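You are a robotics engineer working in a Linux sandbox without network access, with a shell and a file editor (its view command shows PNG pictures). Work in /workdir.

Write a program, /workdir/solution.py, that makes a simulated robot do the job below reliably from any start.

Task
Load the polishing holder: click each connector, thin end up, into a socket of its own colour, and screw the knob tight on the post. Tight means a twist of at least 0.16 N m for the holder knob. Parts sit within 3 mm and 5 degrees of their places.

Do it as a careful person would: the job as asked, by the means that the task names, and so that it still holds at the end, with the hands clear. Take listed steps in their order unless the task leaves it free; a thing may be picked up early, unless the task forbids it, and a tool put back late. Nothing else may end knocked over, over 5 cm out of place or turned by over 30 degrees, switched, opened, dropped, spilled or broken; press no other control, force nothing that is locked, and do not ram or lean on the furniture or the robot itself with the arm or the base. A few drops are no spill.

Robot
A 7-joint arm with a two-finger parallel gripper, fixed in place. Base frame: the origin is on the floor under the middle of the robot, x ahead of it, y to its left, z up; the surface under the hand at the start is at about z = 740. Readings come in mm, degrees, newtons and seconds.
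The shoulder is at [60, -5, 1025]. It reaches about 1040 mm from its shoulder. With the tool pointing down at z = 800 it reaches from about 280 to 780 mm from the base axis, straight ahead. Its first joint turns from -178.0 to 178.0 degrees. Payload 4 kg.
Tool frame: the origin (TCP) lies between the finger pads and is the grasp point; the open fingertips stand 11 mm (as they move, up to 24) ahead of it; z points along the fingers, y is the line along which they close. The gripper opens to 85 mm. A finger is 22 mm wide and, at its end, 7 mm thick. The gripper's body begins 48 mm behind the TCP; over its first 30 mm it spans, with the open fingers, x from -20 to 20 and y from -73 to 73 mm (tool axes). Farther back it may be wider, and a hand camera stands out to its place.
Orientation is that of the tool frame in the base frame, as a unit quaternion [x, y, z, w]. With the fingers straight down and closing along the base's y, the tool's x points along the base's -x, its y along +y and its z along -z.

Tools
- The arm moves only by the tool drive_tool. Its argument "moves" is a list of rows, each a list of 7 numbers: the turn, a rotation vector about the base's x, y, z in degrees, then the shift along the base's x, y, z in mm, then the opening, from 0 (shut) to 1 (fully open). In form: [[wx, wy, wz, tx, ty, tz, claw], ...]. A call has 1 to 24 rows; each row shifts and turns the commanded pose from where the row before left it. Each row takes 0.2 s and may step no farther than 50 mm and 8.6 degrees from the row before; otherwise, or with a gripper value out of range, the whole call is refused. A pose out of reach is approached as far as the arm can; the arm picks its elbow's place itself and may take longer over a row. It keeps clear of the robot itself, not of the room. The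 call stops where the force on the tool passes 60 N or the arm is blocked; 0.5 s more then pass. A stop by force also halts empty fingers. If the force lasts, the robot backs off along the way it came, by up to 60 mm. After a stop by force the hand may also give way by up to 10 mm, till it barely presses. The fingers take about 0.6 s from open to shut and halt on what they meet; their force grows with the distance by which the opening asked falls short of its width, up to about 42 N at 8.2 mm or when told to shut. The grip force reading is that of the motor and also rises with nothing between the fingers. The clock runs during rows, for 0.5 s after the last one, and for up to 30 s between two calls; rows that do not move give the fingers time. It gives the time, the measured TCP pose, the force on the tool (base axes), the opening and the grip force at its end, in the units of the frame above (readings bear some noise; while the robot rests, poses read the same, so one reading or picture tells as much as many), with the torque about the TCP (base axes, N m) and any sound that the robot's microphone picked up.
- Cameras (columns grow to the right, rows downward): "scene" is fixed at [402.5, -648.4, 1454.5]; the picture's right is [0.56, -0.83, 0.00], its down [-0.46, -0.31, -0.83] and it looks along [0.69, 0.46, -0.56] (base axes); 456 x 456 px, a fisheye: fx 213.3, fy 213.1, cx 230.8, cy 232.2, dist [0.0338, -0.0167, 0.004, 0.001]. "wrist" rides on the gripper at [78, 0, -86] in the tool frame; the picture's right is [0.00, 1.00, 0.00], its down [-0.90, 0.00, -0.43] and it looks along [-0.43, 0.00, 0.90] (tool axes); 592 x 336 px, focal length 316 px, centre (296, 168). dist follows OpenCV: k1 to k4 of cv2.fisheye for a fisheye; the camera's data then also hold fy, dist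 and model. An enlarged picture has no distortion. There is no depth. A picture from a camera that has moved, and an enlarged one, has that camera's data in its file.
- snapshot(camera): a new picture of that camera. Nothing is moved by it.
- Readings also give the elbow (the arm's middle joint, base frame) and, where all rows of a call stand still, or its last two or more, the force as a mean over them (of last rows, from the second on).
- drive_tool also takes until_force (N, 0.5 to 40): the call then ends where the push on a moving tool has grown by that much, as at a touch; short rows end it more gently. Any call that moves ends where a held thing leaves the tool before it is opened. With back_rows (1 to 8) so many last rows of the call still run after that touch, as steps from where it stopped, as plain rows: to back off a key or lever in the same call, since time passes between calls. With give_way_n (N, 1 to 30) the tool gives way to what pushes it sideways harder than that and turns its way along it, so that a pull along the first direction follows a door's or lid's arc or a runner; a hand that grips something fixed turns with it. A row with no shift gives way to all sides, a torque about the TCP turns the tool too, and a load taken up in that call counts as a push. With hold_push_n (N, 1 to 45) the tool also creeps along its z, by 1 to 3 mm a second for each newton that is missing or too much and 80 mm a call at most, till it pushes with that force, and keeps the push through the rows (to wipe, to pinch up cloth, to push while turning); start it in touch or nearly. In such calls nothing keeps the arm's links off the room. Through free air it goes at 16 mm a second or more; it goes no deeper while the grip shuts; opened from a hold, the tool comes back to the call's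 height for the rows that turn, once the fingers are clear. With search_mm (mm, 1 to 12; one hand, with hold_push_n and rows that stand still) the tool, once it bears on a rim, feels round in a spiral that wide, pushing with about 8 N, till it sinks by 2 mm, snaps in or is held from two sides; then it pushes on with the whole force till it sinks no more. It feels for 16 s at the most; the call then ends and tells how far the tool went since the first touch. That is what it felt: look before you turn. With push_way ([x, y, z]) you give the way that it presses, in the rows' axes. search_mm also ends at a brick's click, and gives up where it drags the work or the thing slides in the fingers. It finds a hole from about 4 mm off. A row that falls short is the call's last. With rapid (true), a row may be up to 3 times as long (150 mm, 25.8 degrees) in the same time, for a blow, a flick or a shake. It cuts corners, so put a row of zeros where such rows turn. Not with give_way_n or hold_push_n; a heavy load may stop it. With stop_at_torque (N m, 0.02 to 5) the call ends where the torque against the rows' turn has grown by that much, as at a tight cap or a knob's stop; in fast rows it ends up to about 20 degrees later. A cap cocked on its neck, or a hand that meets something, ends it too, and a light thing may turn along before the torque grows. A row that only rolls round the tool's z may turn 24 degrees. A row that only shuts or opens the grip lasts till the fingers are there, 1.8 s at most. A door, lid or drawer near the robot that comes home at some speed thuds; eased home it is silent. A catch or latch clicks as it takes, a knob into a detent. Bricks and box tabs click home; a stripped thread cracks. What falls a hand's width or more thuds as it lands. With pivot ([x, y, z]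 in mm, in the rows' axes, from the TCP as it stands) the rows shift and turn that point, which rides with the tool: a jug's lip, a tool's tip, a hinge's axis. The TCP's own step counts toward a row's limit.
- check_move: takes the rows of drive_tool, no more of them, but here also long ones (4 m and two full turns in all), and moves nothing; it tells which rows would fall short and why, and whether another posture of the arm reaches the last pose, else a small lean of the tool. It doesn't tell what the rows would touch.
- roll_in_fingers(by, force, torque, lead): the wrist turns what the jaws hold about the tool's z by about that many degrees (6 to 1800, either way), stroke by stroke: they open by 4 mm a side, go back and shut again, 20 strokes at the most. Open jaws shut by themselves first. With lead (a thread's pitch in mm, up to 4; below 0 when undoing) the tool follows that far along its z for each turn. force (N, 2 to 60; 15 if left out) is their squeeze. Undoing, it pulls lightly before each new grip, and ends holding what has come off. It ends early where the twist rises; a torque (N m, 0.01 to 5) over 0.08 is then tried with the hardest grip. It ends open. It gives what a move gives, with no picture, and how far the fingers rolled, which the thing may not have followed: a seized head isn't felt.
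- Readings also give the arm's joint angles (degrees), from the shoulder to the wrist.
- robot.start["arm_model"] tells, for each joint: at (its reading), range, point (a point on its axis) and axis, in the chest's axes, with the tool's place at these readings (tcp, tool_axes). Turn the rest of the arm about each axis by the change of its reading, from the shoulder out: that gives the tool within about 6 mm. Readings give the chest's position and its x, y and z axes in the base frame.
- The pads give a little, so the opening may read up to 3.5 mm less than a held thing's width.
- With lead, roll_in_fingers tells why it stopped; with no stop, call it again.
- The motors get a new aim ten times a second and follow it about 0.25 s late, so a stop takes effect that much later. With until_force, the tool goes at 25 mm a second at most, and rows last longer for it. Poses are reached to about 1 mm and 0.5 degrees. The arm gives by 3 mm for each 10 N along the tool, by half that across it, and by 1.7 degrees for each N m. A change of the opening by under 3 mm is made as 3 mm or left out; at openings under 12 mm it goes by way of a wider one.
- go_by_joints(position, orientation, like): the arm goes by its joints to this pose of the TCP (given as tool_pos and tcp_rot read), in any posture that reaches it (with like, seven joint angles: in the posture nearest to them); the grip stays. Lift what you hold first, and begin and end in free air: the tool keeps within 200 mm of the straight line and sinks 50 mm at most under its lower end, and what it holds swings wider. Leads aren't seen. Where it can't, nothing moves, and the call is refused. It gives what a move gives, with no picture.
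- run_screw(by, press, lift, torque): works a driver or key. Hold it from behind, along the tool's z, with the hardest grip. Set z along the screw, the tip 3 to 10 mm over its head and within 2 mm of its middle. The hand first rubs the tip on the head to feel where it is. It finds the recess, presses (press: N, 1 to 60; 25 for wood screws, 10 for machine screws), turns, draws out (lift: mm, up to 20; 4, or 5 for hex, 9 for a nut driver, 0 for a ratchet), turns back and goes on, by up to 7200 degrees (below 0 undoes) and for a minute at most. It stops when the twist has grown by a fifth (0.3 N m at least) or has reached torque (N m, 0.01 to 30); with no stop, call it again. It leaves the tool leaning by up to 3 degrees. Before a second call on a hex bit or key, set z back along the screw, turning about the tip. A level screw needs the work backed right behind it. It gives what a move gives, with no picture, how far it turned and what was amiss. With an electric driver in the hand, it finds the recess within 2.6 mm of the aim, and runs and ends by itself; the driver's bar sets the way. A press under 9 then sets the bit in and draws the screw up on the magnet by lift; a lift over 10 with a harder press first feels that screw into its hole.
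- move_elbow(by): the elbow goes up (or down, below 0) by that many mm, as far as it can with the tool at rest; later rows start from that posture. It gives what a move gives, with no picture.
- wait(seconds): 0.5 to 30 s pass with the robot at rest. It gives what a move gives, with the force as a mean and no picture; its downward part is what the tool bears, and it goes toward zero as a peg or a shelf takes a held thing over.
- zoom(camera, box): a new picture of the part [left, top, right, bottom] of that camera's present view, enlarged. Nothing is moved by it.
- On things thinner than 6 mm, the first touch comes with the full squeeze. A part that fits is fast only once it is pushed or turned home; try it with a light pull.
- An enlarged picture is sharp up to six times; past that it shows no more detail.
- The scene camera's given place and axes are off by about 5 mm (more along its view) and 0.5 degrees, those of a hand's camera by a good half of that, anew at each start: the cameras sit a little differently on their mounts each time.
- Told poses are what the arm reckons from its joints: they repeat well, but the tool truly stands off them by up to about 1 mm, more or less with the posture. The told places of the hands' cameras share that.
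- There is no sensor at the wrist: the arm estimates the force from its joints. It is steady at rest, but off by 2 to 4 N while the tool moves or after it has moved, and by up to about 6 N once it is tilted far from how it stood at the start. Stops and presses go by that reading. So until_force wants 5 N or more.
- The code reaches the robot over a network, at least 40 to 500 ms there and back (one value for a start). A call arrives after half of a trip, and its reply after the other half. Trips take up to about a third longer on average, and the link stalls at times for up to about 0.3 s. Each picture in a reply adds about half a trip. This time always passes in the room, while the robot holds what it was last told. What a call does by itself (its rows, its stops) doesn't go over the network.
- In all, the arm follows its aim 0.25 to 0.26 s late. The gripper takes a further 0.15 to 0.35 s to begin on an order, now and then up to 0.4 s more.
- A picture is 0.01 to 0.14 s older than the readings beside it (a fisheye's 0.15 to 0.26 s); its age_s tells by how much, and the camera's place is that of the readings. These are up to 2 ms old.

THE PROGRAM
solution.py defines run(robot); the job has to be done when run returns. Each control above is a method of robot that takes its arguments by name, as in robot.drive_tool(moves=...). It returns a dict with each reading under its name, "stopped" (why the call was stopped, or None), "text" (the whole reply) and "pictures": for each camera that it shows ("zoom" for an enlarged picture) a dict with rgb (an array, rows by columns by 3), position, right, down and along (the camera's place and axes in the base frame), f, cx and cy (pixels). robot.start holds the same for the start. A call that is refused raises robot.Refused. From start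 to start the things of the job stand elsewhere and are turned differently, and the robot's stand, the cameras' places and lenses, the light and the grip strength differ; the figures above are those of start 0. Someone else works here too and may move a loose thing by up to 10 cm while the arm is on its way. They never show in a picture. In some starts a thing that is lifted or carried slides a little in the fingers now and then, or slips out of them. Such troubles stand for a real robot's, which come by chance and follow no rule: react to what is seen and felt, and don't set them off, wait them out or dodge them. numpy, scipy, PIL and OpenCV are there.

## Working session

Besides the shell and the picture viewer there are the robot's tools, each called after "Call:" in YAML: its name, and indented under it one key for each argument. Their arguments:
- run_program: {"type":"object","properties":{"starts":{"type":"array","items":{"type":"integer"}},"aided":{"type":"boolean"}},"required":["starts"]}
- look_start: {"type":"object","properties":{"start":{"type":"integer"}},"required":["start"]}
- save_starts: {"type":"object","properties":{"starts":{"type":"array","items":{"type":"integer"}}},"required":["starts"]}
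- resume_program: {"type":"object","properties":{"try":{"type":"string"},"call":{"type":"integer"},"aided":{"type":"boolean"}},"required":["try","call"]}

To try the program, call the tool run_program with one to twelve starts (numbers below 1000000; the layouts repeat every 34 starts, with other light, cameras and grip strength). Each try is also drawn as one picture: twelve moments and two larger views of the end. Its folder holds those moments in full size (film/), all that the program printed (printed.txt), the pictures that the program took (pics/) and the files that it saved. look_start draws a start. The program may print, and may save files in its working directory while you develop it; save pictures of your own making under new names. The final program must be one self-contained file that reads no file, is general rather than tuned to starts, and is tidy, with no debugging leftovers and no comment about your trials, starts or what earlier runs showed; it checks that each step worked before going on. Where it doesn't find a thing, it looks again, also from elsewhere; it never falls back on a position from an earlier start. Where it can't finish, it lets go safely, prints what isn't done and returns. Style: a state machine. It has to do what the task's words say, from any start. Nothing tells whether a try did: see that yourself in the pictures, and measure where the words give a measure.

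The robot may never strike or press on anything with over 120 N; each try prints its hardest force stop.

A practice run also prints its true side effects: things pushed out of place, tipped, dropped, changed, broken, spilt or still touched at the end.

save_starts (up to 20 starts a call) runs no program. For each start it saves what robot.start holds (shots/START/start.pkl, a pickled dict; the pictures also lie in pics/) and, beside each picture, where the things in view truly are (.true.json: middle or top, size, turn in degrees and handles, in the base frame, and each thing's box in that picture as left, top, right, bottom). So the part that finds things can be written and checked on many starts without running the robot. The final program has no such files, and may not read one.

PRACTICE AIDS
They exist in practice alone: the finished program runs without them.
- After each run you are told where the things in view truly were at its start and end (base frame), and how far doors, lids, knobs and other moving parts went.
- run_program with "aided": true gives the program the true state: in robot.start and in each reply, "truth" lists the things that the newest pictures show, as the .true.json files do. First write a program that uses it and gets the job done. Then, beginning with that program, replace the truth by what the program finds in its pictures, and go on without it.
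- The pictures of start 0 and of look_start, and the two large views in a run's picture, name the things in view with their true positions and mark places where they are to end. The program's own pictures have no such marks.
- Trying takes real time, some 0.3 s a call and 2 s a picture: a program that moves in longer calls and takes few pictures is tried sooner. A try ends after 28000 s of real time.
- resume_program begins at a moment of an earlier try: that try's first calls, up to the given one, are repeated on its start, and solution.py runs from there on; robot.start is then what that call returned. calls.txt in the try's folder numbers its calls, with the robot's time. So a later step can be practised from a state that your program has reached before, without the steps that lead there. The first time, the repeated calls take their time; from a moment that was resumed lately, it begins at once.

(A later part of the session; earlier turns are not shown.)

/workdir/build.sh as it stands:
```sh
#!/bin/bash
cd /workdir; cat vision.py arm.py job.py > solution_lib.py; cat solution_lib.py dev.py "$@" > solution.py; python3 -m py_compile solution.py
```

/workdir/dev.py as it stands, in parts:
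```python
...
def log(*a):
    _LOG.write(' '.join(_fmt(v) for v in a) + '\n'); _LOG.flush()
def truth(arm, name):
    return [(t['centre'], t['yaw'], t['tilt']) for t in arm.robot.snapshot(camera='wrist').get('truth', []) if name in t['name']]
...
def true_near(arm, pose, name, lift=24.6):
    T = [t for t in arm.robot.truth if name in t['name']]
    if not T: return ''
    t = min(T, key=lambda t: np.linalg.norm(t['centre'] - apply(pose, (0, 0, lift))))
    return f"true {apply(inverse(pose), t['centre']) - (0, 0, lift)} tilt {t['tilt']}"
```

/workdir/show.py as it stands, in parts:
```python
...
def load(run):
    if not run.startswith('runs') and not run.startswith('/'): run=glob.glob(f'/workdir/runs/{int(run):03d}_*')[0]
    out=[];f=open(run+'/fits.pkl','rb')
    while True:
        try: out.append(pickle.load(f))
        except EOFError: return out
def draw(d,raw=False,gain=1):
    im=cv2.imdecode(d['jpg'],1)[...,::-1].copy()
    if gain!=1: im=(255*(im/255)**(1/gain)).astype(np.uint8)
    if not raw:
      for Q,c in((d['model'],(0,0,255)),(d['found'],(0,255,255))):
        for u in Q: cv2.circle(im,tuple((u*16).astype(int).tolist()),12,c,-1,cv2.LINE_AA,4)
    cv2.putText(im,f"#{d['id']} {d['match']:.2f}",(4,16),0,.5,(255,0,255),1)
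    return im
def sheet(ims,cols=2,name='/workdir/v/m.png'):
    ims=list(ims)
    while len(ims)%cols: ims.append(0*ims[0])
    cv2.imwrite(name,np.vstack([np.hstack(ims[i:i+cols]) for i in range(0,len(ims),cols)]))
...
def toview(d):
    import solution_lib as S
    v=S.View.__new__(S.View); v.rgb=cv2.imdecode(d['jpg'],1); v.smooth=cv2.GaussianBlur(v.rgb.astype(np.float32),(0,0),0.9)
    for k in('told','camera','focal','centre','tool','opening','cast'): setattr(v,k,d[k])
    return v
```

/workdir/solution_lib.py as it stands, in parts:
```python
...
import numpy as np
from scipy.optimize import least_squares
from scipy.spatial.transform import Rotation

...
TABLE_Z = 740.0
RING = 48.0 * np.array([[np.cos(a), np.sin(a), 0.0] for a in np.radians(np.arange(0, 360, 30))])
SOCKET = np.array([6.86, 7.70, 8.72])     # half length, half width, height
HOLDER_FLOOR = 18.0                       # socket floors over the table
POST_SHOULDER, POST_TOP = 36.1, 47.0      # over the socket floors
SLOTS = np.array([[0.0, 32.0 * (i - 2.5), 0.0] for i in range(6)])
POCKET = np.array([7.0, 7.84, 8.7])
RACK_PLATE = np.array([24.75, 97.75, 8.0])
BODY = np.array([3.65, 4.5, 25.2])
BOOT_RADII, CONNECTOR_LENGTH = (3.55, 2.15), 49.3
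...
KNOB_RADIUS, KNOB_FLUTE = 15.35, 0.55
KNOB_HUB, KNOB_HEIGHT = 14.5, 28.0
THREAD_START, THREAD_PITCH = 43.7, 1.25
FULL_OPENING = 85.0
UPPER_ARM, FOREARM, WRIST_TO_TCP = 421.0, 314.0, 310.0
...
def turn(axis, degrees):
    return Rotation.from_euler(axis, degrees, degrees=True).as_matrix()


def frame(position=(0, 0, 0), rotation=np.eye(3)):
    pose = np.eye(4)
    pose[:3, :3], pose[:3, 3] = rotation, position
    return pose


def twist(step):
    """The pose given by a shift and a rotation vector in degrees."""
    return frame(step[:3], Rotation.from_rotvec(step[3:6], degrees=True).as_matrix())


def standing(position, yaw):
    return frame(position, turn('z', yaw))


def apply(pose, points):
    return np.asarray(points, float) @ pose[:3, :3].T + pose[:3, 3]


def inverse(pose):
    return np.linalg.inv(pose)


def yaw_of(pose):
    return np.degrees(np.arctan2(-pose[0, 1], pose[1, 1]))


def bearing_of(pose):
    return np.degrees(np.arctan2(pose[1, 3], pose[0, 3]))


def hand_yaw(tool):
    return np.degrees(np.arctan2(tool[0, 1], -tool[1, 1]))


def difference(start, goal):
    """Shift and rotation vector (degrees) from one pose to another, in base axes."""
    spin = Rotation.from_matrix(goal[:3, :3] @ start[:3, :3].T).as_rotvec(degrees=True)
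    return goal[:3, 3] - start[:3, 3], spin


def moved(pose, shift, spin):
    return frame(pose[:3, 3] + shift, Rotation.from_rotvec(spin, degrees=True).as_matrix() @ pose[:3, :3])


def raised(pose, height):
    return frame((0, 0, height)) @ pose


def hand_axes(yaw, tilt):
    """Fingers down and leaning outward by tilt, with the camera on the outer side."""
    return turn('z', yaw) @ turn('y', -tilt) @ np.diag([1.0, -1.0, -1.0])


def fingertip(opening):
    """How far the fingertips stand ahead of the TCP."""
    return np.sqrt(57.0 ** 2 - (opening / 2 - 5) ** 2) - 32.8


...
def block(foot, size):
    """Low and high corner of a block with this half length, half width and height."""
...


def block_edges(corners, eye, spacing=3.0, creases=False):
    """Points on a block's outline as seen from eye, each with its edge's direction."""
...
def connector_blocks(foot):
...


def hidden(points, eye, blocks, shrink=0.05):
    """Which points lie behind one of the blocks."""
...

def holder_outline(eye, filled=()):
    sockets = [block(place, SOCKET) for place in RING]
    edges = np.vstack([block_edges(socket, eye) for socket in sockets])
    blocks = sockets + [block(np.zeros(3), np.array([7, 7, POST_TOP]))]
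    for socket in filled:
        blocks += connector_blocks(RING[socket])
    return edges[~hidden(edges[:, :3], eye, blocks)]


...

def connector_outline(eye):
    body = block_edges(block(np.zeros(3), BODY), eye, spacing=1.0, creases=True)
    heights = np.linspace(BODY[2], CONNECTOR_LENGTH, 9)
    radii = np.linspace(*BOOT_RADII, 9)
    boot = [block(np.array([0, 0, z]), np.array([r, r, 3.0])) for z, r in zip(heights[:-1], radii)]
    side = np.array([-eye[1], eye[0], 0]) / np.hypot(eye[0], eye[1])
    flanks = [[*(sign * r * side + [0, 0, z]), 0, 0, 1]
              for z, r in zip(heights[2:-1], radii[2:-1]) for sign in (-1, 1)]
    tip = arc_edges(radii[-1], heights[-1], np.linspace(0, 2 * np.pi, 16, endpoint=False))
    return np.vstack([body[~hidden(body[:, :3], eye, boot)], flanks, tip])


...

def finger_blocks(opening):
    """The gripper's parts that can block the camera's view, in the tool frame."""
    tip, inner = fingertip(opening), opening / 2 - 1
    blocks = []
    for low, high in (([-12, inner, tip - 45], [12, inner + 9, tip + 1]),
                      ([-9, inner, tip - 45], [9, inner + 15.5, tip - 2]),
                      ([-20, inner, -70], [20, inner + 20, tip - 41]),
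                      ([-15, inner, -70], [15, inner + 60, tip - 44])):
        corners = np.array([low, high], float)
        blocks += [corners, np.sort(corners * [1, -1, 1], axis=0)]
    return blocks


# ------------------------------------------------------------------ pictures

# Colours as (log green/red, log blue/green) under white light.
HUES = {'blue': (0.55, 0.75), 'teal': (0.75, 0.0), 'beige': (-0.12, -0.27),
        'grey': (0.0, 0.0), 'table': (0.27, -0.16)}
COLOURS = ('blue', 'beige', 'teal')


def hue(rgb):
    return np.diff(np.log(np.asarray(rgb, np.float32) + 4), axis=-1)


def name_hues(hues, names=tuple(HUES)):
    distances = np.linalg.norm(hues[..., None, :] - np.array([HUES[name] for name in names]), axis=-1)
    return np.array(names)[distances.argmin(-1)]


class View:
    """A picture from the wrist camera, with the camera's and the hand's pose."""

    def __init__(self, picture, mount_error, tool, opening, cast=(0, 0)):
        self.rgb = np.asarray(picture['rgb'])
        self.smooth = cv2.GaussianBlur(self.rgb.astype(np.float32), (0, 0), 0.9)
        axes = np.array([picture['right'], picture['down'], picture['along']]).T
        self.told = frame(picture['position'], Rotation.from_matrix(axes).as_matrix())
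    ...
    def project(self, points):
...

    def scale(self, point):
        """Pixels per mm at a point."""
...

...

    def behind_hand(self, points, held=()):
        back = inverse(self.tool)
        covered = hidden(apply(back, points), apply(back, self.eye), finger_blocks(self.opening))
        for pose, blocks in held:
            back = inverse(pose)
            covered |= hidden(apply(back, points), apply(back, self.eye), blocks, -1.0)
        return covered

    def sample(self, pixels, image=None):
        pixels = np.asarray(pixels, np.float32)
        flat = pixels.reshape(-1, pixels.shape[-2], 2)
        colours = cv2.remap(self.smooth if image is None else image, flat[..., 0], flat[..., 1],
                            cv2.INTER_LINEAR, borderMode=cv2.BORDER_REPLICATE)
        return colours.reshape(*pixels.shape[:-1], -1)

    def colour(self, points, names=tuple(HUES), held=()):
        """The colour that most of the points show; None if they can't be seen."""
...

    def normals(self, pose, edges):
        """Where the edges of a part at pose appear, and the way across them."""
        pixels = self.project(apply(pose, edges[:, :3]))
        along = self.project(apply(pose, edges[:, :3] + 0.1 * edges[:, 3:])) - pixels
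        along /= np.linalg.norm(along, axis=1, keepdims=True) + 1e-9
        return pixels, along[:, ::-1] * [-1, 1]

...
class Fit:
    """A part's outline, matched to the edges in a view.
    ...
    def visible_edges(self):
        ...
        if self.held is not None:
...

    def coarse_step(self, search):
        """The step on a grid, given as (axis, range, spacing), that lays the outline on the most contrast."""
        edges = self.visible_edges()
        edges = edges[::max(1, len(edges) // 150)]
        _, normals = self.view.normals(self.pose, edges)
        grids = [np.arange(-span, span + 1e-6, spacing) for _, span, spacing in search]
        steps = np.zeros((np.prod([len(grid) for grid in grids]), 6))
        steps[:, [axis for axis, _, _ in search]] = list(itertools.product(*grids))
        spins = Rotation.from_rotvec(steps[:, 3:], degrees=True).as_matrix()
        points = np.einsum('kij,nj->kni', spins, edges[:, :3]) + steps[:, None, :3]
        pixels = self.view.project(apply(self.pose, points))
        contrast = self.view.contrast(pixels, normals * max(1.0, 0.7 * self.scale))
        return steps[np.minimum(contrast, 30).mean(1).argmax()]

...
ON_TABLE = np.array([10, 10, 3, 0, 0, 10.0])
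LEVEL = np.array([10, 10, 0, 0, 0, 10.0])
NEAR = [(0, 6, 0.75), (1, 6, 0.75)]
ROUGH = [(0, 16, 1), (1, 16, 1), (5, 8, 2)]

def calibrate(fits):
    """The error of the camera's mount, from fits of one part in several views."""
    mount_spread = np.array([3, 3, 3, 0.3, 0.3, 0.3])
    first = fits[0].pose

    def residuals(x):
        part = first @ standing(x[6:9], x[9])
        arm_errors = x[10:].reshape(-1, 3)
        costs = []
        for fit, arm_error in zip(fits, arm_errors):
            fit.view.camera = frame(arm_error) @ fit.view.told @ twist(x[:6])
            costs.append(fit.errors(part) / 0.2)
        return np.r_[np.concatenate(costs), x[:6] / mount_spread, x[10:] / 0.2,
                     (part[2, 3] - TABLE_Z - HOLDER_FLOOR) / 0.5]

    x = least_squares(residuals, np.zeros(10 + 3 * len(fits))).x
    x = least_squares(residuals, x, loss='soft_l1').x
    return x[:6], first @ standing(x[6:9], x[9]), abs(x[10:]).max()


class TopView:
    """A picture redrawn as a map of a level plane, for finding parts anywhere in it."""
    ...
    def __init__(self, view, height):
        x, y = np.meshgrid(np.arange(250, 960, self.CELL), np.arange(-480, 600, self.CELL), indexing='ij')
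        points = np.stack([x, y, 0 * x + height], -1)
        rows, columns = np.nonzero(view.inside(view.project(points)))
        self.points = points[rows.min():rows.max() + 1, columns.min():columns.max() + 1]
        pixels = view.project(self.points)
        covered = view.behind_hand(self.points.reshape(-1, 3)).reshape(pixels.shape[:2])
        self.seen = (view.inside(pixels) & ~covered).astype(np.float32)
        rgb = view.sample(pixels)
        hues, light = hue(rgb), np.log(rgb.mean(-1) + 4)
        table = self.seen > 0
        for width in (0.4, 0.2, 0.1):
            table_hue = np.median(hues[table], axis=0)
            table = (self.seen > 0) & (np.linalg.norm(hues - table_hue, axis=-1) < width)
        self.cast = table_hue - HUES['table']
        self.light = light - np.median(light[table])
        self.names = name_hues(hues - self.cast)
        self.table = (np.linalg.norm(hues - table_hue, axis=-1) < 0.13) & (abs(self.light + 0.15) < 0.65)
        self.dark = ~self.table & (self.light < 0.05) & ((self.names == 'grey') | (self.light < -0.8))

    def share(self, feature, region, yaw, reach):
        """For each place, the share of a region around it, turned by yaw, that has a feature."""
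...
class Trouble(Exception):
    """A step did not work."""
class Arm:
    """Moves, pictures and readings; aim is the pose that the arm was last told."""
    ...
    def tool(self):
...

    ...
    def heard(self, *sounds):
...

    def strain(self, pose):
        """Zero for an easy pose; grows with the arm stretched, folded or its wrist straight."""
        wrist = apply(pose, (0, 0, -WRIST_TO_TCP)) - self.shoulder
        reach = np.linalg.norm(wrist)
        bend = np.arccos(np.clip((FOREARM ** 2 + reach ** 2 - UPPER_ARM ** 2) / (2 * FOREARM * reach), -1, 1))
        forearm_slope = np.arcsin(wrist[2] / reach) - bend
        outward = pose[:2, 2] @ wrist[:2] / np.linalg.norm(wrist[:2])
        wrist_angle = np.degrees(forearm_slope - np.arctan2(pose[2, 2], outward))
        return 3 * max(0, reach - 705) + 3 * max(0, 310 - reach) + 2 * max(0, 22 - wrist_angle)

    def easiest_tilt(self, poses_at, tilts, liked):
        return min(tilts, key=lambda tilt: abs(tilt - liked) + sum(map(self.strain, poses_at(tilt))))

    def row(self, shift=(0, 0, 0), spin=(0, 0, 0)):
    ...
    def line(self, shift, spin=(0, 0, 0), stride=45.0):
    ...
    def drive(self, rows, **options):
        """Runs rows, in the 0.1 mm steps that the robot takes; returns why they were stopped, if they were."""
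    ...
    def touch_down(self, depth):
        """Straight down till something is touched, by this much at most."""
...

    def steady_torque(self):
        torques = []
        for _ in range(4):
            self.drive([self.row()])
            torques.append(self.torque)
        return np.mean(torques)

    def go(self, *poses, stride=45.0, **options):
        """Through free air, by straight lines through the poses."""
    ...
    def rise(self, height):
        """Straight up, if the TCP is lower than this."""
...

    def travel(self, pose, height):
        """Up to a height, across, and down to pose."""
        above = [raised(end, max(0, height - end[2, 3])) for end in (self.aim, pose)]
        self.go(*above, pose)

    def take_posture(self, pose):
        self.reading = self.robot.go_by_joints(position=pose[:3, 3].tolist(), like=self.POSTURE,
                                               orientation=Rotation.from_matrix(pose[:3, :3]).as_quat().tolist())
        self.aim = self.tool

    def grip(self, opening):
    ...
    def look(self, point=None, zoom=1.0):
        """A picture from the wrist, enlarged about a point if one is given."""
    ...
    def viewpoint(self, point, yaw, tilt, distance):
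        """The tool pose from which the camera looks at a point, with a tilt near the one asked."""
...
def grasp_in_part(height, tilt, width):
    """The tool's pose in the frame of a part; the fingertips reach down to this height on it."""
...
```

```bash
cd /workdir; for s in 5 7 10; do echo == $s; grep -B5 -A1 TROUBLE runs/015_start$s/log.txt | cut -c1-420; done; echo; for s in 6 8 13 14 22 28; do echo == $s; grep -E 'tighten|stopped|False|set|held' runs/015_start$s/log.txt | cut -c1-260; done; grep hover runs/015*/log.txt | tr -d '[]' | awk '{if ($10<0.9 || $4*$4>1 || $8*$8>1 || $15*$15>2 || $17>2) print}'
```

```text
== 5
pick 10 teal tilt 10 [#22 (569.7 -129.9 748.2 y7.9) m0.85 n75] [-8, 34, -1, 104, -3, 31, 18]
 holder [#23 (646.1 71.4 758.1 y4.2) m0.97 n132]
 hover 24 [ 0.27  0.21  0.   -0.06 -0.12  0.  ] 0.99 8.8 true [-0.02  0.78 -0.1 ] tilt 0
 push True 1.3@9.0 4.0@8.0 6.7@7.0 8.7@5.9 11.6@5.5 14.6@4.5 18.4@4.0 16.3@-0.1 [ 0.79  0.31 -0.09] [ 2.33 -0.75 16.26] 
pick 3 blue tilt 10 [#25 (569.3 -129.9 748.2 y8.1) m0.79 n106] [-21, 37, -3, 96, -3, 36, 29]
TROUBLE carry_connector stopped in row 12: the held thing left the tool; the commanded pose is now the measured one clock: 210.1
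tool_pos: [638.8, 119.5, 859.0]
== 7
 push True -0.6@5.1 4.7@5.0 7.3@4.0 6.2@1.1 [0.3  0.27 1.12] [0.82 0.32 6.22] 
pick 7 teal tilt 8 [#40 (450.0 -43.6 748.0 y-7.6) m0.71 n80] [3, 25, 2, 121, 0, 24, -9]
 holder [#41 (604.0 98.9 758.2 y8.3) m0.98 n215]
 hover 42 [ 0.09  0.15 -0.   -0.61 -0.03 -0.  ] 0.98 9.2 true [-0.85  0.17 -0.3 ] tilt 1
 push True 0.1@6.9 2.6@6.6 8.2@5.7 11.0@4.4 13.7@3.9 10.7@-0.9 [ 0.37 -0.02 -0.9 ] [ 1.    0.82 10.65] 
TROUBLE pick_connector no blue connector was found clock: 347.9
tool_pos: [563.5, 67.9, 838.5]
== 10
rack? (484.0 196.0 748.0 y24.0) [#7 (484.8 194.8 748.0 y23.4) m0.67 n75]
rack [#8 (561.3 -208.6 748.0 y-35.5) m0.68 n102] BlBeBlTeBeTe
rack [#9 (484.5 194.4 748.0 y23.5) m0.72 n108] TeBlBlBeBeTe
pick 0 blue tilt 10 [#10 (561.3 -209.0 748.0 y-35.5) m0.93 n85] [-25, 36, 8, 98, -7, 34, 1]
 holder [#11 (572.5 11.4 757.5 y6.0) m0.23 n38]
TROUBLE carry_connector the holder is not where it was clock: 56.9
tool_pos: [615.4, 10.7, 859.1]

== 6
 held knob 51 [-0.68 -0.36  0.   -0.   -0.    5.5 ] 0.9512195121951219 true [-1.43  0.93 -0.89] tilt 1
 set [ 0.16  0.56 -2.77] [-1.61 -0.53 -0.09]
 stroke 2152 stopped in row 15: the torque grew by the amount asked; the commanded pose is now the measured one T -0.28 [-1.5  0.3  3.6] [([598.0, 63.0, 808.0], -37.0, 0)]
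 tighten 0 [np.float64(0.24), np.float64(0.28), np.float64(0.25), np.float64(0.25), np.float64(0.29), np.float64(0.31), np.float64(0.23), np.float64(0.2), np.float64(0.33), np.float64(0.39)] 0.49749999999999994 [([598.0, 63.0, 772.0], -90.0, 0), ([598.0, 63.0,
== 8
 held knob 51 [-0.4   0.04  0.   -0.   -0.   -6.27] 0.8295454545454546 true [-1.    0.32 -0.5 ] tilt 1
 set [ 0.43  0.48 -3.59] [1.58 0.34 0.64]
 stroke 2159 stopped in row 16: the torque grew by the amount asked; the commanded pose is now the measured one T 0.1 [0.  1.3 0.1] [([731.0, 114.0, 808.0], -24.0, 0)]
 tighten 0 [np.float64(0.51)] 0.3875 [([731.0, 114.0, 772.0], -91.0, 0), ([731.0, 114.0, 808.0], -24.0, 0)]
== 13
 held knob 52 [-0.78 -0.59  0.   -0.   -0.    6.41] 0.8928571428571429 true [-0.67  0.01  0.09] tilt 0
 set [ 0.75  0.77 -3.38] [ 0.22  0.76 -1.4 ]
 stroke 2157 stopped in row 15: the torque grew by the amount asked; the commanded pose is now the measured one T -0.35 [-2.2  3.5 -0.2] [([535.0, 69.0, 808.0], -38.0, 0)]
 tighten 0 [np.float64(0.28), np.float64(0.24), np.float64(0.2), np.float64(0.21), np.float64(0.37)] 0.31 [([535.0, 69.0, 772.0], -95.0, 0), ([535.0, 69.0, 808.0], -42.0, 0)]
== 14
 held knob 51 [-0.16 -0.26  0.   -0.    0.   -5.23] 0.8863636363636364 true [ 0.46 -0.22  0.38] tilt 2
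 set [ 0.1   0.26 -3.39] [-0.17  2.62  1.47]
 stroke 2159 stopped in row 2: the torque grew by the amount asked; the commanded pose is now the measured one T -0.31 [-0.4  0.7 -0.2] [([684.0, 111.0, 808.0], -107.0, 0)]
 tighten 0 [np.float64(0.3), np.float64(0.3), np.float64(0.32), np.float64(0.3), np.float64(0.3), np.float64(0.36)] 0.2675 [([684.0, 111.0, 772.0], -112.0, 0), ([684.0, 111.0, 808.0], -112.0, 0)]
== 22
 held knob 51 [ 0.99  0.01  0.    0.   -0.    4.96] 0.9404761904761905 true [ 0.12 -0.24 -0.24] tilt 0
 set [-0.97  0.35 -2.56] [ 1.09 -0.3  -1.36]
 stroke 2155 stopped in row 15: the torque grew by the amount asked; the commanded pose is now the measured one T -0.32 [-2.1  0.7  0.8] [([737.0, 22.0, 808.0], -17.0, 0)]
 tighten 0 [np.float64(0.31), np.float64(0.24), np.float64(0.27), np.float64(0.28), np.float64(0.31), np.float64(0.6)] 0.6625 [([737.0, 22.0, 772.0], -90.0, 0), ([737.0, 22.0, 808.0], -21.0, 0)]
== 28
 held knob 51 [ 0.95 -0.55  0.    0.    0.   -7.37] 0.8636363636363636 true [ 0.11 -0.61  0.21] tilt 0
 set [-0.86  0.48 -3.04] [-1.9   1.76  0.42]
 stroke 153 stopped in row 6: the torque grew by the amount asked; the commanded pose is now the measured one T 0.13 [-1.1  0.3  0.6] [([540.0, 59.0, 815.0], -149.0, 0)]
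 tighten 0 [np.float64(0.02), np.float64(-0.01), np.float64(-0.03), np.float64(0.11), np.float64(0.22), np.float64(0.12), np.float64(0.06), np.float64(0.02), np.float64(0.0), np.float64(0.22), np.float64(0.09), np.float64(0.14), np.float64(0.2), np.float64(0.1
 stroke 1952 stopped in row 13: the torque grew by the amount asked; the commanded pose is now the measured one T 0.12 [-2.3 -1.3 -1.5] [([540.0, 59.0, 809.0], -149.0, 0)]
 tighten 0 [np.float64(-0.15), np.float64(-0.09), np.float64(-0.13), np.float64(-0.13), np.float64(-0.04), np.float64(-0.23), np.float64(-0.12), np.float64(-0.15), np.float64(-0.16), np.float64(-0.14), np.float64(-0.09), np.float64(-0.1), np.float64(-0.03), np
 stroke 2161 stopped in row 10: the torque grew by the amount asked; the commanded pose is now the measured one T -0.09 [-1.6  0.8 -0.7] [([540.0, 59.0, 808.0], 6.0, 0)]
 tighten 0 [np.float64(0.2), np.float64(0.38)] 0.12250000000000003 [([540.0, 59.0, 772.0], -72.0, 0), ([540.0, 59.0, 808.0], 5.0, 0)]
 stroke 2167 stopped in row 2: the torque grew by the amount asked; the commanded pose is now the measured one T 0.09 [-0.8 -0.6  0.2] [([540.0, 59.0, 808.0], 8.0, 0)]
 tighten 0 [np.float64(0.3), np.float64(0.21), np.float64(0.38)] 0.24499999999999997 [([540.0, 59.0, 772.0], -72.0, 0), ([540.0, 59.0, 808.0], 6.0, 0)]
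runs/015_start14/log.txt: hover 36  0.55  0.16 -0.    0.15  0.34 -0.   1.0 8.8 true  0.13  0.39 -1.42 tilt 0
```

```bash
cd /workdir && grep -E '^(rack|pick)' runs/015_start7/log.txt | cut -c1-120; grep -A22 TROUBLE runs/015_start5/log.txt | cut -c1-700; python3 - <<'E'
from show import *
D=load('runs/015_start7')
p=sorted(glob.glob('runs/015_start5/pics/*wrist.png'))[-1]
sheet([cv2.imread(p),draw(D[8]),draw(D[9]),draw(D[40])])
E
```

```text
rack? (532.0 332.0 748.0 y33.0) [#6 (530.2 334.0 748.0 y34.3) m0.91 n113]
rack? (450.0 -46.0 748.0 y-9.0) [#7 (451.9 -41.8 748.0 y-7.7) m0.56 n59]
rack [#8 (528.7 332.6 748.0 y34.3) m0.68 n105] TeBlBlBeBeTe
rack [#9 (452.2 -43.7 748.0 y-7.7) m0.58 n88] BeBlTeBeTeTa
pick 0 blue tilt 10 [#10 (529.0 333.0 748.0 y34.3) m0.88 n107] [24, 42, -9, 88, 9, 40, -3]
pick 1 teal tilt 10 [#13 (528.9 332.6 748.0 y34.1) m0.91 n91] [20, 42, -10, 87, 8, 40, 1]
pick 11 beige tilt 10 [#16 (527.6 332.3 748.0 y33.7) m0.70 n96] [32, 41, -7, 89, 9, 39, -10]
pick 2 beige tilt 10 [#19 (527.2 331.7 748.0 y33.9) m0.82 n98] [36, 41, -6, 88, 9, 40, -14]
pick 10 teal tilt 10 [#22 (526.3 331.4 748.0 y34.2) m0.80 n78] [40, 42, -6, 87, 8, 40, -16]
pick 3 blue tilt 10 [#25 (526.2 331.9 748.0 y34.3) m0.82 n114] [29, 41, -7, 89, 8, 39, -6]
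pick 9 blue tilt 8 [#28 (452.3 -44.4 748.0 y-7.7) m0.72 n86] [-14, 25, 0, 122, -2, 24, 8]
pick 4 teal tilt 8 [#31 (451.5 -44.1 748.0 y-8.0) m0.69 n93] [-8, 25, 0, 122, -1, 24, 2]
pick 8 beige tilt 8 [#34 (451.3 -44.3 748.0 y-7.9) m0.77 n75] [-19, 26, 0, 121, -2, 25, 14]
pick 5 beige tilt 8 [#37 (450.6 -43.5 748.0 y-7.9) m0.66 n89] [-2, 25, 1, 122, 0, 24, -3]
pick 7 teal tilt 8 [#40 (450.0 -43.6 748.0 y-7.6) m0.71 n80] [3, 25, 2, 121, 0, 24, -9]
TROUBLE carry_connector stopped in row 12: the held thing left the tool; the commanded pose is now the measured one clock: 210.1
tool_pos: [638.8, 119.5, 859.0]
tcp_rot: [0.996, 0.036, 0.086, -0.003]
ft_force: [-0.6, -0.3, 1.4]
mean force: [-0.64, 0.08, 1.13]
wrist_torque: [0.19, -0.03, 0.09]
grip_width: 0.0
gripper_force: 25.6
joint angles: [14.3, 41.3, 3.6, 82.9, -1.4, 46.0, -6.8]
elbow: [331.0, 63.9, 1341.0]
joints allow a turn about the tool's z of: [210.0, -220.0]
chest position: [-0.2, 0.0, 1025.0]
chest axes: [[1.0, 0.0001, 0.0], [-0.0001, 1.0, 0.0], [0.0, 0.0, 1.0]]
stopped in row 12: the held thing left the tool; the commanded pose is now the measured one
[([646.0, 72.0, 772.0], -86.0, 0), ([573.0, 226.0, 772.0], -103.0, 0), ([667.0, 116.0, 783.0], -86.0, 1), ([660.0, 156.0, 744.0], 87.0, 90), ([595.0, 319.0, 772.0], -103.0, 0), ([565.0, 195.0, 772.0], -103.0, 0), ([694.0, 76.0, 783.0], -85.0, 1), ([587.0, 288.0, 772.0], -103.0, 0), ([685.0, 99.0, 783.0], -86.0, 0), ([580.0, 257.0, 772.0], -103.0, 0), ([689.0, 51.0, 783.0], -86.0, 0), ([673.0, 33.0, 783.0], -86.0, 0), ([797.0, -64.0, 754.0], -11.0, 0), ([584.0, 272.0, 748.0], -103.0, 0), ([568.0, -129.0, 748.0], -82.0, 0), ([940.0, 121.0, 873.0], -87.0, 0)]
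```

View /workdir/v/m.png

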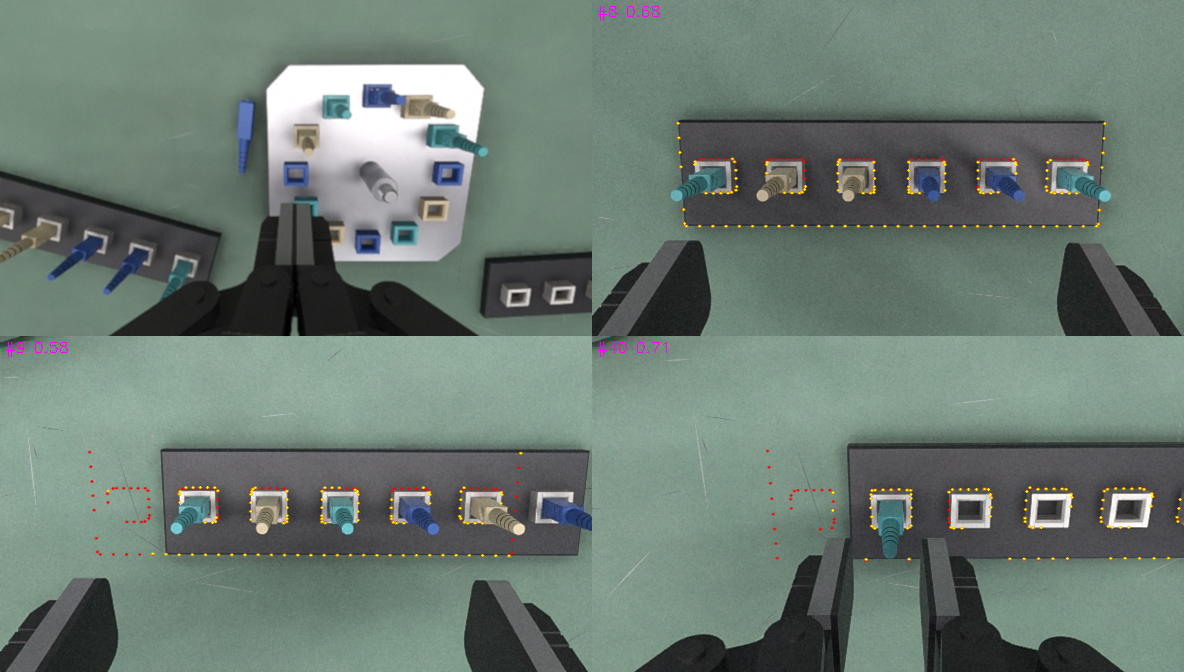

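```bash
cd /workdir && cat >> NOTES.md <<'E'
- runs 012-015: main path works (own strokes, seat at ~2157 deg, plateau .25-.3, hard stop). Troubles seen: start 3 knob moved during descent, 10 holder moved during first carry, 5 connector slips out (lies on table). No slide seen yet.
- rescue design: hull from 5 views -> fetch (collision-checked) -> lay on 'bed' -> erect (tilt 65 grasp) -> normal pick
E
cp job.py job_v1.py; cp vision.py vision_v1.py; cp arm.py arm_v1.py
python3 - <<'E'
s=open('vision.py').read()
s=s.replace("from scipy.optimize import least_squares\n","from scipy import ndimage\nfrom scipy.optimize import least_squares\n")
s=s.replace("HOLDER_FLOOR = 18.0                       # socket floors over the table\n","HOLDER_PLATE = np.array([66.0, 66.0, 18.0])\nHOLDER_FLOOR = HOLDER_PLATE[2]            # socket floors over the table\n")
a=s.index("def holder_outline"); b=s.index("def connector_outline")
s=s[:a]+'''def distance_to(points, blocks):
    """How far each point is from the nearest block; below zero inside one."""
    blocks = np.array(blocks)
    outside = np.maximum(blocks[None, :, 0] - points[:, None], points[:, None] - blocks[None, :, 1])
    return (np.linalg.norm(np.maximum(outside, 0), axis=2) + np.minimum(outside.max(2), 0)).min(1)


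def holder_blocks(filled):
    blocks = [block(place, SOCKET) for place in RING] + [block(np.zeros(3), np.array([7, 7, POST_TOP]))]
    return blocks + [part for socket in filled for part in connector_blocks(RING[socket])]


def rack_blocks(filled):
    blocks = [block(place, POCKET) for place in SLOTS]
    return blocks + [part for slot in filled for part in connector_blocks(SLOTS[slot])]


def plate_block(size):
    return block(np.array([0, 0, -size[2]]), size)


def knob_blocks():
    return [block(np.zeros(3), np.array([KNOB_RADIUS + KNOB_FLUTE] * 2 + [KNOB_HEIGHT]))]


def holder_outline(eye, filled=()):
    edges = np.vstack([block_edges(block(place, SOCKET), eye) for place in RING])
    return edges[~hidden(edges[:, :3], eye, holder_blocks(filled))]


def rack_outline(eye):
    rim = block_edges(plate_block(RACK_PLATE), eye, spacing=6.0)
    edges = np.vstack([block_edges(block(place, POCKET), eye) for place in SLOTS] + [rim[rim[:, 2] > -0.1]])
    return edges[~hidden(edges[:, :3], eye, rack_blocks(range(len(SLOTS))))]


'''+s[b:]
a=s.index("def finger_blocks"); b=s.index("# ------------------------------------------------------------------ pictures")
s=s[:a]+'''def finger_blocks(opening):
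    """Pads, links and knuckles, in the tool frame."""
    tip, inner = fingertip(opening), opening / 2
    blocks = []
    for low, high in (([-11, inner, tip - 45], [11, inner + 6.5, tip]),
                      ([-8, inner, tip - 45], [8, inner + 13, tip - 5]),
                      ([-19, inner, -70], [19, inner + 19, tip - 42]),
                      ([-14, inner, -70], [14, inner + 55, tip - 45])):
        corners = np.array([low, high], float)
        blocks += [corners, np.sort(corners * [1, -1, 1], axis=0)]
    return blocks


def hand_points(opening):
    """Points all over the fingers and the camera's housing, in the tool frame."""
    points = []
    for corners in finger_blocks(opening) + [np.array([[35, -25, -105], [100, 25, -70]])]:
        spacing = 4.0 if corners[1, 2] > 0 else 6.0
        lines = [np.linspace(low, high, int(np.ceil((high - low) / spacing)) + 1) for low, high in corners.T]
        grid = np.stack(np.meshgrid(*lines), -1).reshape(-1, 3)
        points.append(grid[(grid[:, None] == corners).any((1, 2))])
    return np.vstack(points)


def behind(points, eye, things, margin=1.0):
    """Which points are hidden by things, each given as a pose and its blocks."""
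    covered = np.zeros(len(points), bool)
    for pose, blocks in things:
        covered |= hidden(apply(inverse(pose), points), apply(inverse(pose), eye), blocks, -margin)
    return covered


def gaps(points, things):
    return np.min([distance_to(apply(inverse(pose), points), blocks) for pose, blocks in things], axis=0)


'''+s[b:]
a=s.index("    def behind_hand"); b=s.index("    def sample")
s=s[:a]+'''    def behind_hand(self, points, held=()):
        return behind(points, self.eye, [(self.tool, finger_blocks(self.opening)), *held], 1.8)

'''+s[b:]
s=s.replace('''    def normals(self, pose, edges):''','''    def mask(self, colour, near):
        """Where a colour shows, without specks and with a boot's black rings filled in."""
        mask = (name_hues(hue(self.smooth) - self.cast) == colour).astype(np.float32)
        kernel = np.ones((2 * round(0.5 * self.scale(near)) + 1,) * 2, np.uint8)
        return cv2.morphologyEx(cv2.morphologyEx(mask, cv2.MORPH_CLOSE, kernel), cv2.MORPH_OPEN, kernel)

    def normals(self, pose, edges):''')
a=s.index("def calibrate(")
s=s[:a]+'''def fit_held_connector(view, guess, colour):
    """Finds where the connector's colour begins and ends between the pads, then fits its edges."""
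    mask = view.mask(colour, guess[:3, 3])
    foot, tip = np.array([BODY[0], 0, 1.5]), np.array([-BOOT_RADII[1], 0, CONNECTOR_LENGTH])
    beyond = np.linspace((0.3, 0, 0), (2, 0, 0), 6)
    inside = [np.linspace(foot - beyond[0], (0, 0, CONNECTOR_LENGTH), 40), foot - beyond, tip + beyond]
    steps = np.array([(x, 0, 0, 0, pitch, 0) for x in np.arange(-10, 10.1, 0.4) for pitch in np.arange(-25, 25.1, 0.5)])
    shares = [view.sample(view.project(apply(guess, stepped(steps, points))), mask).mean((1, 2))
              for points in (*inside, foot + beyond, tip - beyond)]
    score = np.dot((4, 1, 1, -1, -1), shares) - 0.02 * abs(steps[:, 0]) - 0.01 * abs(steps[:, 4])
    return Fit(view, held_outline, guess @ twist(steps[score.argmax()]), np.array([2, 1, 0, 0.7, 3, 0]),
               [(0, 0.75, 0.25), (1, 1, 0.25), (3, 1, 1), (4, 1.5, 0.5)])


'''+s[a:]
s=s.replace('''        spins = Rotation.from_rotvec(steps[:, 3:], degrees=True).as_matrix()
        points = np.einsum('kij,nj->kni', spins, edges[:, :3]) + steps[:, None, :3]
        pixels = self.view.project(apply(self.pose, points))
''','''        pixels = self.view.project(apply(self.pose, stepped(steps, edges[:, :3])))
''')
s=s.replace('''def standing(''','''def stepped(steps, points):
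    """The points as moved by each of several twists."""
    spins = Rotation.from_rotvec(steps[:, 3:], degrees=True).as_matrix()
    return np.einsum('kij,nj->kni', spins, points) + steps[:, None, :3]


def standing(''')
s=s.replace('''        x, y = np.meshgrid(np.arange(250, 960, self.CELL), np.arange(-480, 600, self.CELL), indexing='ij')
        points = np.stack([x, y, 0 * x + height], -1)
        rows, columns = np.nonzero(view.inside(view.project(points)))
        self.points = points[rows.min():rows.max() + 1, columns.min():columns.max() + 1]
        pixels = view.project(self.points)
        covered = view.behind_hand(self.points.reshape(-1, 3)).reshape(pixels.shape[:2])
        self.seen = (view.inside(pixels) & ~covered).astype(np.float32)
''','''        x, y = np.meshgrid(np.arange(250, 1000, self.CELL), np.arange(-520, 620, self.CELL), indexing='ij')
        self.points = np.stack([x, y, 0 * x + height], -1)
        pixels = view.project(self.points)
        self.seen = view.inside(pixels).astype(np.float32)
        self.seen[self.seen > 0] = ~view.behind_hand(self.points[self.seen > 0])
''')
s+='''def spot_strays(view, colour, known):
    """Middles of the patches of a colour that are about a connector's size and none of the known things."""
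    top = TopView(view, TABLE_Z + 12)
    patch = (name_hues(top.hues - view.cast) == colour) & (top.seen > 0)
    patch[patch] = ~behind(top.points[patch], view.eye, known, 3.0)
    labels, count = ndimage.label(ndimage.binary_dilation(ndimage.binary_opening(patch, np.ones((2, 2))), iterations=2))
    patches = [top.points[patch & (labels == label + 1)] for label in range(count)]
    return [points.mean(0) for points in patches if len(points) >= 10 and np.ptp(points, axis=0).max() < 75]


def carve_connector(views, colour, near, things):
    """Foot and direction of a connector, from the space that has its colour in all views."""
    cell = 1.25
    grid = np.moveaxis(np.mgrid[-50:50:cell, -50:50:cell, 0.5:80:cell], 0, -1) + (*near[:2], TABLE_Z)
    shows = np.array([view.sample(view.project(grid), view.mask(colour, near))[..., 0] > 0.5 for view in views])
    solid = shows.sum(0) >= 3
    points, shows = grid[solid], shows[:, solid]
    seen = np.array([view.inside(view.project(points)) & ~view.behind_hand(points, things) for view in views])
    solid[solid] = ((shows & seen).sum(0) >= 2) & ~(seen & ~shows).any(0) & (gaps(points, things) > 0.5)
    labels, count = ndimage.label(ndimage.binary_dilation(solid, iterations=2))
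    if solid.sum() * cell ** 3 < 400:
        return None
    points = grid[solid & (labels == np.bincount(labels[solid]).argmax())]
    middle = points.mean(0)
    way = np.linalg.svd(points - middle, full_matrices=False)[2][0]
    low, high = np.percentile((points - middle) @ way, (0.5, 99.5))
    if not 30 < high - low < 65:
        return None
    if -low > high:
        way, low, high = -way, -high, -low
    return middle + way * (low + high - CONNECTOR_LENGTH) / 2, way


def spot_beds(views):
    """Places with room to lay a connector down, boot along their x, and to stand it up."""
    tops = [TopView(view, TABLE_Z) for view in views]
    bare = np.any([top.table & (top.seen > 0) for top in tops], axis=0)
    top = tops[0]
    top.seen[:] = 1
    bare = ndimage.binary_closing(bare, np.ones((3, 3)))

    def room(x, y):
        return (x > -230) & (x < 140) & (abs(y) < 65)

    def margin(x, y):
        return (x > -260) & (x < 170) & (abs(y) < 100)

    beds = []
    for yaw in range(-135, 136, 15):
        score = (top.share(bare, room, yaw, 280) - 1) * 30 + top.share(bare, margin, yaw, 280)
        beds += [(value, standing(place, yaw))
                 for value, place in zip(score[::10, ::10].flat, top.points[::10, ::10].reshape(-1, 3)) if value > 0]
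    return [bed for _, bed in sorted(beds, key=lambda bed: -bed[0])]


'''
s=s.replace("        self.cast = table_hue - HUES['table']\n","        self.hues, self.cast = hues, table_hue - HUES['table']\n")
open('vision.py','w').write(s)

s=open('arm.py').read()
a=s.index("    def strain("); b=s.index("    def easiest_tilt")
s=s[:a]+'''    def strain(self, pose):
        """Zero for an easy pose; grows with the arm stretched or folded and its wrist straight or bent hard."""
        wrist = apply(pose, (0, 0, -WRIST_TO_TCP)) - self.shoulder
        reach = np.linalg.norm(wrist)
        fold = np.arccos(np.clip((FOREARM ** 2 + reach ** 2 - UPPER_ARM ** 2) / (2 * FOREARM * reach), -1, 1))
        forearm = (turn('z', np.degrees(np.arctan2(wrist[1], wrist[0])))
                   @ turn('y', np.degrees(fold - np.arcsin(wrist[2] / reach))))
        along, across, up = pose[:3, 2] @ forearm
        bend = np.degrees(np.arccos(along)) * (-1 if up > abs(across) else 1)
        return 3 * max(0, reach - 705, 310 - reach) + 2 * max(0, 22 - bend, bend - 105)

'''+s[b:]
a=s.index("    def travel("); b=s.index("    def take_posture")
s=s[:a]+'''    def travel(self, pose, height):
        """Up to a height, across, and down to pose; the hand never turns by way of its back."""
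        start, end = (raised(end, max(0, height - end[2, 3])) for end in (self.aim, pose))
        yaws = hand_yaw(start), hand_yaw(end)
        halfway = frame((start[:3, 3] + end[:3, 3]) / 2, hand_axes(np.mean(yaws), 10))
        self.go(start, *([halfway] if abs(yaws[1] - yaws[0]) > 120 else []), end, pose)

'''+s[b:]
s=s.replace('''    def steady_torque(self):''','''    def unload(self):
        """Takes back the part of the way that the arm has given instead of gone."""
        self.drive(self.line(*difference(self.aim, self.tool)) + [self.row()] * 2)

    def steady_torque(self):''')
open('arm.py','w').write(s)
E
cat > job.py <<'E'
# ----------------------------------------------------------------------- job

STATIONS = [(620, 70), (620, 290), (620, -150), (470, 180), (470, -60), (750, 70)]
HIGH, CLEAR = 1060.0, 865.0               # TCP heights over the leaflets and over the parts
FOOT_CLEAR = 820.0                        # a carried part's foot passes over all parts
SOCKET_ORDER = [0, 1, 11, 2, 10, 3, 9, 4, 8, 5, 7, 6]     # far ones first: the hand leans over the near ones
CONNECTOR_AXIS = np.linspace((0, 0, 12), (0, 0, 47), 24)
SOCKET_RIM = np.array([[5.5 * x, 6.3 * y, SOCKET[2]] for x in (-1, -0.5, 0, 0.5, 1) for y in (-1, 1)])
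GRIP_HEIGHT, HOVER = 13.2, 13.5
AIM_OFFSETS = [(0, 0), (0, 0), (1.2, 0), (-1.2, 0), (0, 1.2), (0, -1.2)]
LYING = frame(rotation=turn('y', 90))     # a connector's frame on a bed
RAISING_GRASP = frame((-1.5, 0, 0)) @ grasp_in_part(5.0, 65, 2 * BODY[1])
KNOB_GRIP_HEIGHT = 15.0
STROKE = 120.0
TIGHTEN_TO, TIGHT = 0.45, 0.3             # N m, as read: well over the 0.16 asked for
MOST_TROUBLES, MOST_RESCUES = 30, 10


class Rack:
    def __init__(self, pose):
        self.pose, self.colours = pose, [None] * len(SLOTS)

    def read(self, view):
        for slot, place in enumerate(SLOTS):
            self.colours[slot] = view.colour(apply(self.pose, CONNECTOR_AXIS + place)) or self.colours[slot]

    def slots(self, *colours):
        return [slot for slot, colour in enumerate(self.colours) if colour in colours]


class Job:
    """A state machine: each state does one step, checks it and returns the next state."""

    def __init__(self, robot):
        self.arm = Arm(robot)
        self.holder, self.knob, self.racks = None, None, []
        self.socket_colours, self.filled, self.given_up = [], set(), set()
        self.held, self.in_hand, self.source = None, None, None
        self.colour, self.socket, self.misses = None, None, 0
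        self.stray, self.stray_near, self.bed, self.stood, self.rescues = None, None, None, None, 0
        self.turned, self.tight = 0.0, False
        self.troubles = 0

    # ---- finding things

    def station(self, place):
        return self.arm.viewpoint(np.array([*place, TABLE_Z]), 0, 24, 480)

    def survey(self):
        """Yields a picture from one station after the other, the camera staying there."""
        for place in STATIONS:
            self.arm.travel(self.station(place), HIGH)
            yield self.arm.look()

    def search(self, spot):
        return (guess for view in self.survey() for guess in spot(view))

    def view_of(self, point, yaw, tilt, distance, zoom):
        self.arm.travel(self.arm.viewpoint(point, yaw, tilt, distance), CLEAR)
        return self.arm.look(point, zoom)

    def load(self):
        """What the hand holds, as a thing that hides others."""
        if self.held is None:
            return []
        return [(self.arm.tool @ self.in_hand, knob_blocks() if self.held == 'knob' else connector_blocks(np.zeros(3)))]

    def fit_holder(self, view, guess, search=NEAR):
        return Fit(view, lambda eye: holder_outline(eye, self.filled), guess, ON_TABLE, search, self.load())

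    def find_holder(self):
        for guess in self.search(spot_holders):
            view = self.arm.look(guess[:3, 3], 3.0)
            fit = max((self.fit_holder(view, guess @ standing((0, 0, 0), quarter), ROUGH)
                       for quarter in (0, 90 if yaw_of(guess) < 0 else -90)), key=lambda fit: fit.match)
            log('holder?', guess, fit)
            if fit.match > 0.65:
                return fit.pose
        raise Trouble('the holder was not found')

    def check_holder(self):
        """A view from straight above the holder, wherever it now is."""
        for _ in range(2):
            view = self.view_of(self.holder[:3, 3], yaw_of(self.holder), 22, 260, 1.8)
            fit = self.fit_holder(view, self.holder)
            log('check holder', fit)
            if fit.match > 0.7:
                self.holder = fit.pose
                return view
            self.holder = self.find_holder()
        raise Trouble('the holder does not show clearly')

    def on_table(self, pose, height=0.0):
        return raised(pose, self.holder[2, 3] - HOLDER_FLOOR + height - pose[2, 3])

    def find_racks(self):
        poses = []
        for guess in self.search(spot_racks):
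            if any((abs(apply(inverse(pose), guess[:3, 3])[:2]) < (45, 150)).all() for pose in poses):
                continue
            guess = self.on_table(guess, RACK_PLATE[2])
            fit = Fit(self.arm.look(guess[:3, 3], 2.2), rack_outline, guess, LEVEL, ROUGH, ())
            log('rack?', guess, fit)
            if fit.match > 0.5:
                poses.append(fit.pose)
            if len(poses) == 2:
                break
        self.racks = []
        for pose in poses:
            view = self.view_of(pose[:3, 3], yaw_of(pose), 18, 240, 1.3)
            fits = [Fit(view, rack_outline, pose @ frame(shift * (SLOTS[1] - SLOTS[0])), LEVEL, NEAR, ())
                    for shift in range(-2, 3)]
            fit = max(fits, key=lambda fit: fit.match)
            if fit.match > 0.5:
                self.racks.append(Rack(fit.pose))
                self.racks[-1].read(view)
            log('rack', fit, self.racks[-1].colours, np.array([fit.match for fit in fits]))

    def fit_knob(self, guess, zoom, reach=6.0, freedom=LEVEL):
        view = self.arm.look(apply(guess, (0, 0, 20)), zoom)
        return Fit(view, knob_outline, guess, freedom, [(0, reach, 0.75), (1, reach, 0.75), (5, 15, 5)], ())

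    def find_knob(self):
        for guess in self.search(spot_knobs):
            if gaps(guess[None, :3, 3] + (0, 0, 4), self.things(knob=False)) < 5:
                continue
            fit = self.fit_knob(self.on_table(guess), 6.0, 12.0)
            log('knob?', guess, fit)
            if fit.match > 0.6:
                return fit.pose
        return None

    def things(self, knob=True):
        """All that is known to stand on the table, each as a pose and its blocks."""
        things = [(self.holder, holder_blocks(self.filled) + [plate_block(HOLDER_PLATE)])]
        things += [(rack.pose, rack_blocks(rack.slots(*COLOURS)) + [plate_block(RACK_PLATE)]) for rack in self.racks]
        return things + ([(self.knob, knob_blocks())] if knob and self.knob is not None else [])

    def things_of_colour(self, colour):
        sockets = [socket for socket, has in enumerate(self.socket_colours) if has == colour]
        places = [self.holder @ frame(RING[socket]) for socket in sockets if socket in self.filled]
        places += [rack.pose @ frame(SLOTS[slot]) for rack in self.racks for slot in rack.slots(colour)]
        return ([(self.holder, [block(RING[socket], SOCKET) for socket in sockets])]
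                + [(place, connector_blocks(np.zeros(3))) for place in places])

    # ---- getting ready

    def prepare(self):
        """Turns the hand so that its camera is on the outer side."""
        self.arm.rise(HIGH + 60)
        self.arm.take_posture(self.station(STATIONS[0]))
        self.arm.cast = TopView(self.arm.look(), TABLE_Z).cast
        log('cast', self.arm.cast)
        return self.study_holder

    def study_holder(self):
        """Finds the holder, calibrates the camera on it and reads its colours."""
        holder, fits = self.find_holder(), []
        for yaw, tilt in ((0, 32), (-50, 15), (50, 15), (0, 10)):
            fits.append(self.fit_holder(self.view_of(holder[:3, 3], yaw, tilt, 230, 1.8), holder, NEAR + [(2, 4, 2)]))
            if fits[-1].match < 0.7:
                raise Trouble('the holder is not where it was')
        mount, holder, disagreement = calibrate(fits)
        log('mount', mount, holder, disagreement, np.array([fit.match for fit in fits]))
        if disagreement > 1.0:
            raise Trouble('the views of the holder disagree')
        readings = [[fit.view.colour(apply(holder, SOCKET_RIM + place), COLOURS, None) for fit in fits] for place in RING]
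        self.socket_colours = [max(COLOURS, key=reading.count) for reading in readings]
        log(self.socket_colours)
        self.holder, self.arm.mount_error = holder, twist(mount)
        self.find_racks()
        self.knob = self.find_knob()
        return self.choose

    def take_stock(self):
        """Looks anew where the holder and the racks are and what is in the racks."""
        self.arm.grip(FULL_OPENING)
        self.check_holder()
        if self.open_sockets():
            self.find_racks()
        return self.choose

    def open_sockets(self):
        return [socket for socket in SOCKET_ORDER if socket not in self.filled | self.given_up]

    def choose(self):
        """A connector that is missing from the racks comes first, since it may lie in the way."""
        wanted = [self.socket_colours[socket] for socket in self.open_sockets()]
        for self.colour in COLOURS:
            if wanted.count(self.colour) > sum(len(rack.slots(self.colour)) for rack in self.racks):
                return self.find_stray
        if not wanted:
            return self.inspect
        self.colour = wanted[0]
        return self.pick_from_rack

    # ---- connectors

    def connector_grasp(self, connector):
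        self.socket = next(socket for socket in self.open_sockets() if self.socket_colours[socket] == self.colour)
        ends = connector, self.holder @ frame(RING[self.socket])

        def grasp(tilt):
            return grasp_in_part(GRIP_HEIGHT, tilt, 2 * BODY[1])

        return grasp(self.arm.easiest_tilt(lambda tilt: [raised(end, 40) @ grasp(tilt) for end in ends],
                                           range(4, 30, 2), 10))

    def take_connector(self, connector, grasp):
        self.arm.go(connector @ grasp, stride=10, until_force=12)
        if not 8.2 < self.arm.grip(0) < 11:
            raise Trouble('the fingers did not get the connector')
        self.held, self.in_hand = 'connector', inverse(self.arm.tool) @ connector
        self.source, self.misses = connector, 0
        return self.carry_connector

    def pick_from_rack(self):
        arm = self.arm
        rack, slot = next((rack, slot) for rack in self.racks for slot in rack.slots(self.colour))
        connector = rack.pose @ frame(SLOTS[slot])
        grasp = self.connector_grasp(connector)
        arm.asked_opening = 20
        arm.travel(raised(connector, 45) @ grasp, CLEAR)
        view = arm.look(connector[:3, 3], 1.5)
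        fit = Fit(view, rack_outline, rack.pose, LEVEL, NEAR, ())
        log('pick', self.colour, self.socket, fit, arm.reading['joint angles'], rack.colours)
        if fit.match < 0.5 or view.colour(apply(fit.pose, CONNECTOR_AXIS + SLOTS[slot])) != self.colour:
            raise Trouble('the connector is not where it was')
        rack.pose, rack.colours[slot] = fit.pose, None
        return self.take_connector(rack.pose @ frame(SLOTS[slot]), grasp)

    def carry(self, place):
        """Takes the held part to above a place, high enough to pass over all others."""
        arm = self.arm
        self.arm.travel(raised(place, FOOT_CLEAR - place[2, 3]) @ inverse(self.in_hand),
                        FOOT_CLEAR + arm.aim[2, 3] - apply(arm.aim, self.in_hand[:3, 3])[2])
        if arm.opening < 3:
            raise Trouble('the part has slipped out')

    def carry_to_holder(self, place):
        """Carries the held part to above a place on the holder, and follows the holder if it was moved."""
        for _ in range(3):
            self.carry(place())
            fit = self.fit_holder(self.arm.look(self.holder[:3, 3], 1.3), self.holder)
            log(' holder', fit)
            if fit.match > 0.65:
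                self.holder = fit.pose
                return
            self.holder = self.find_holder()
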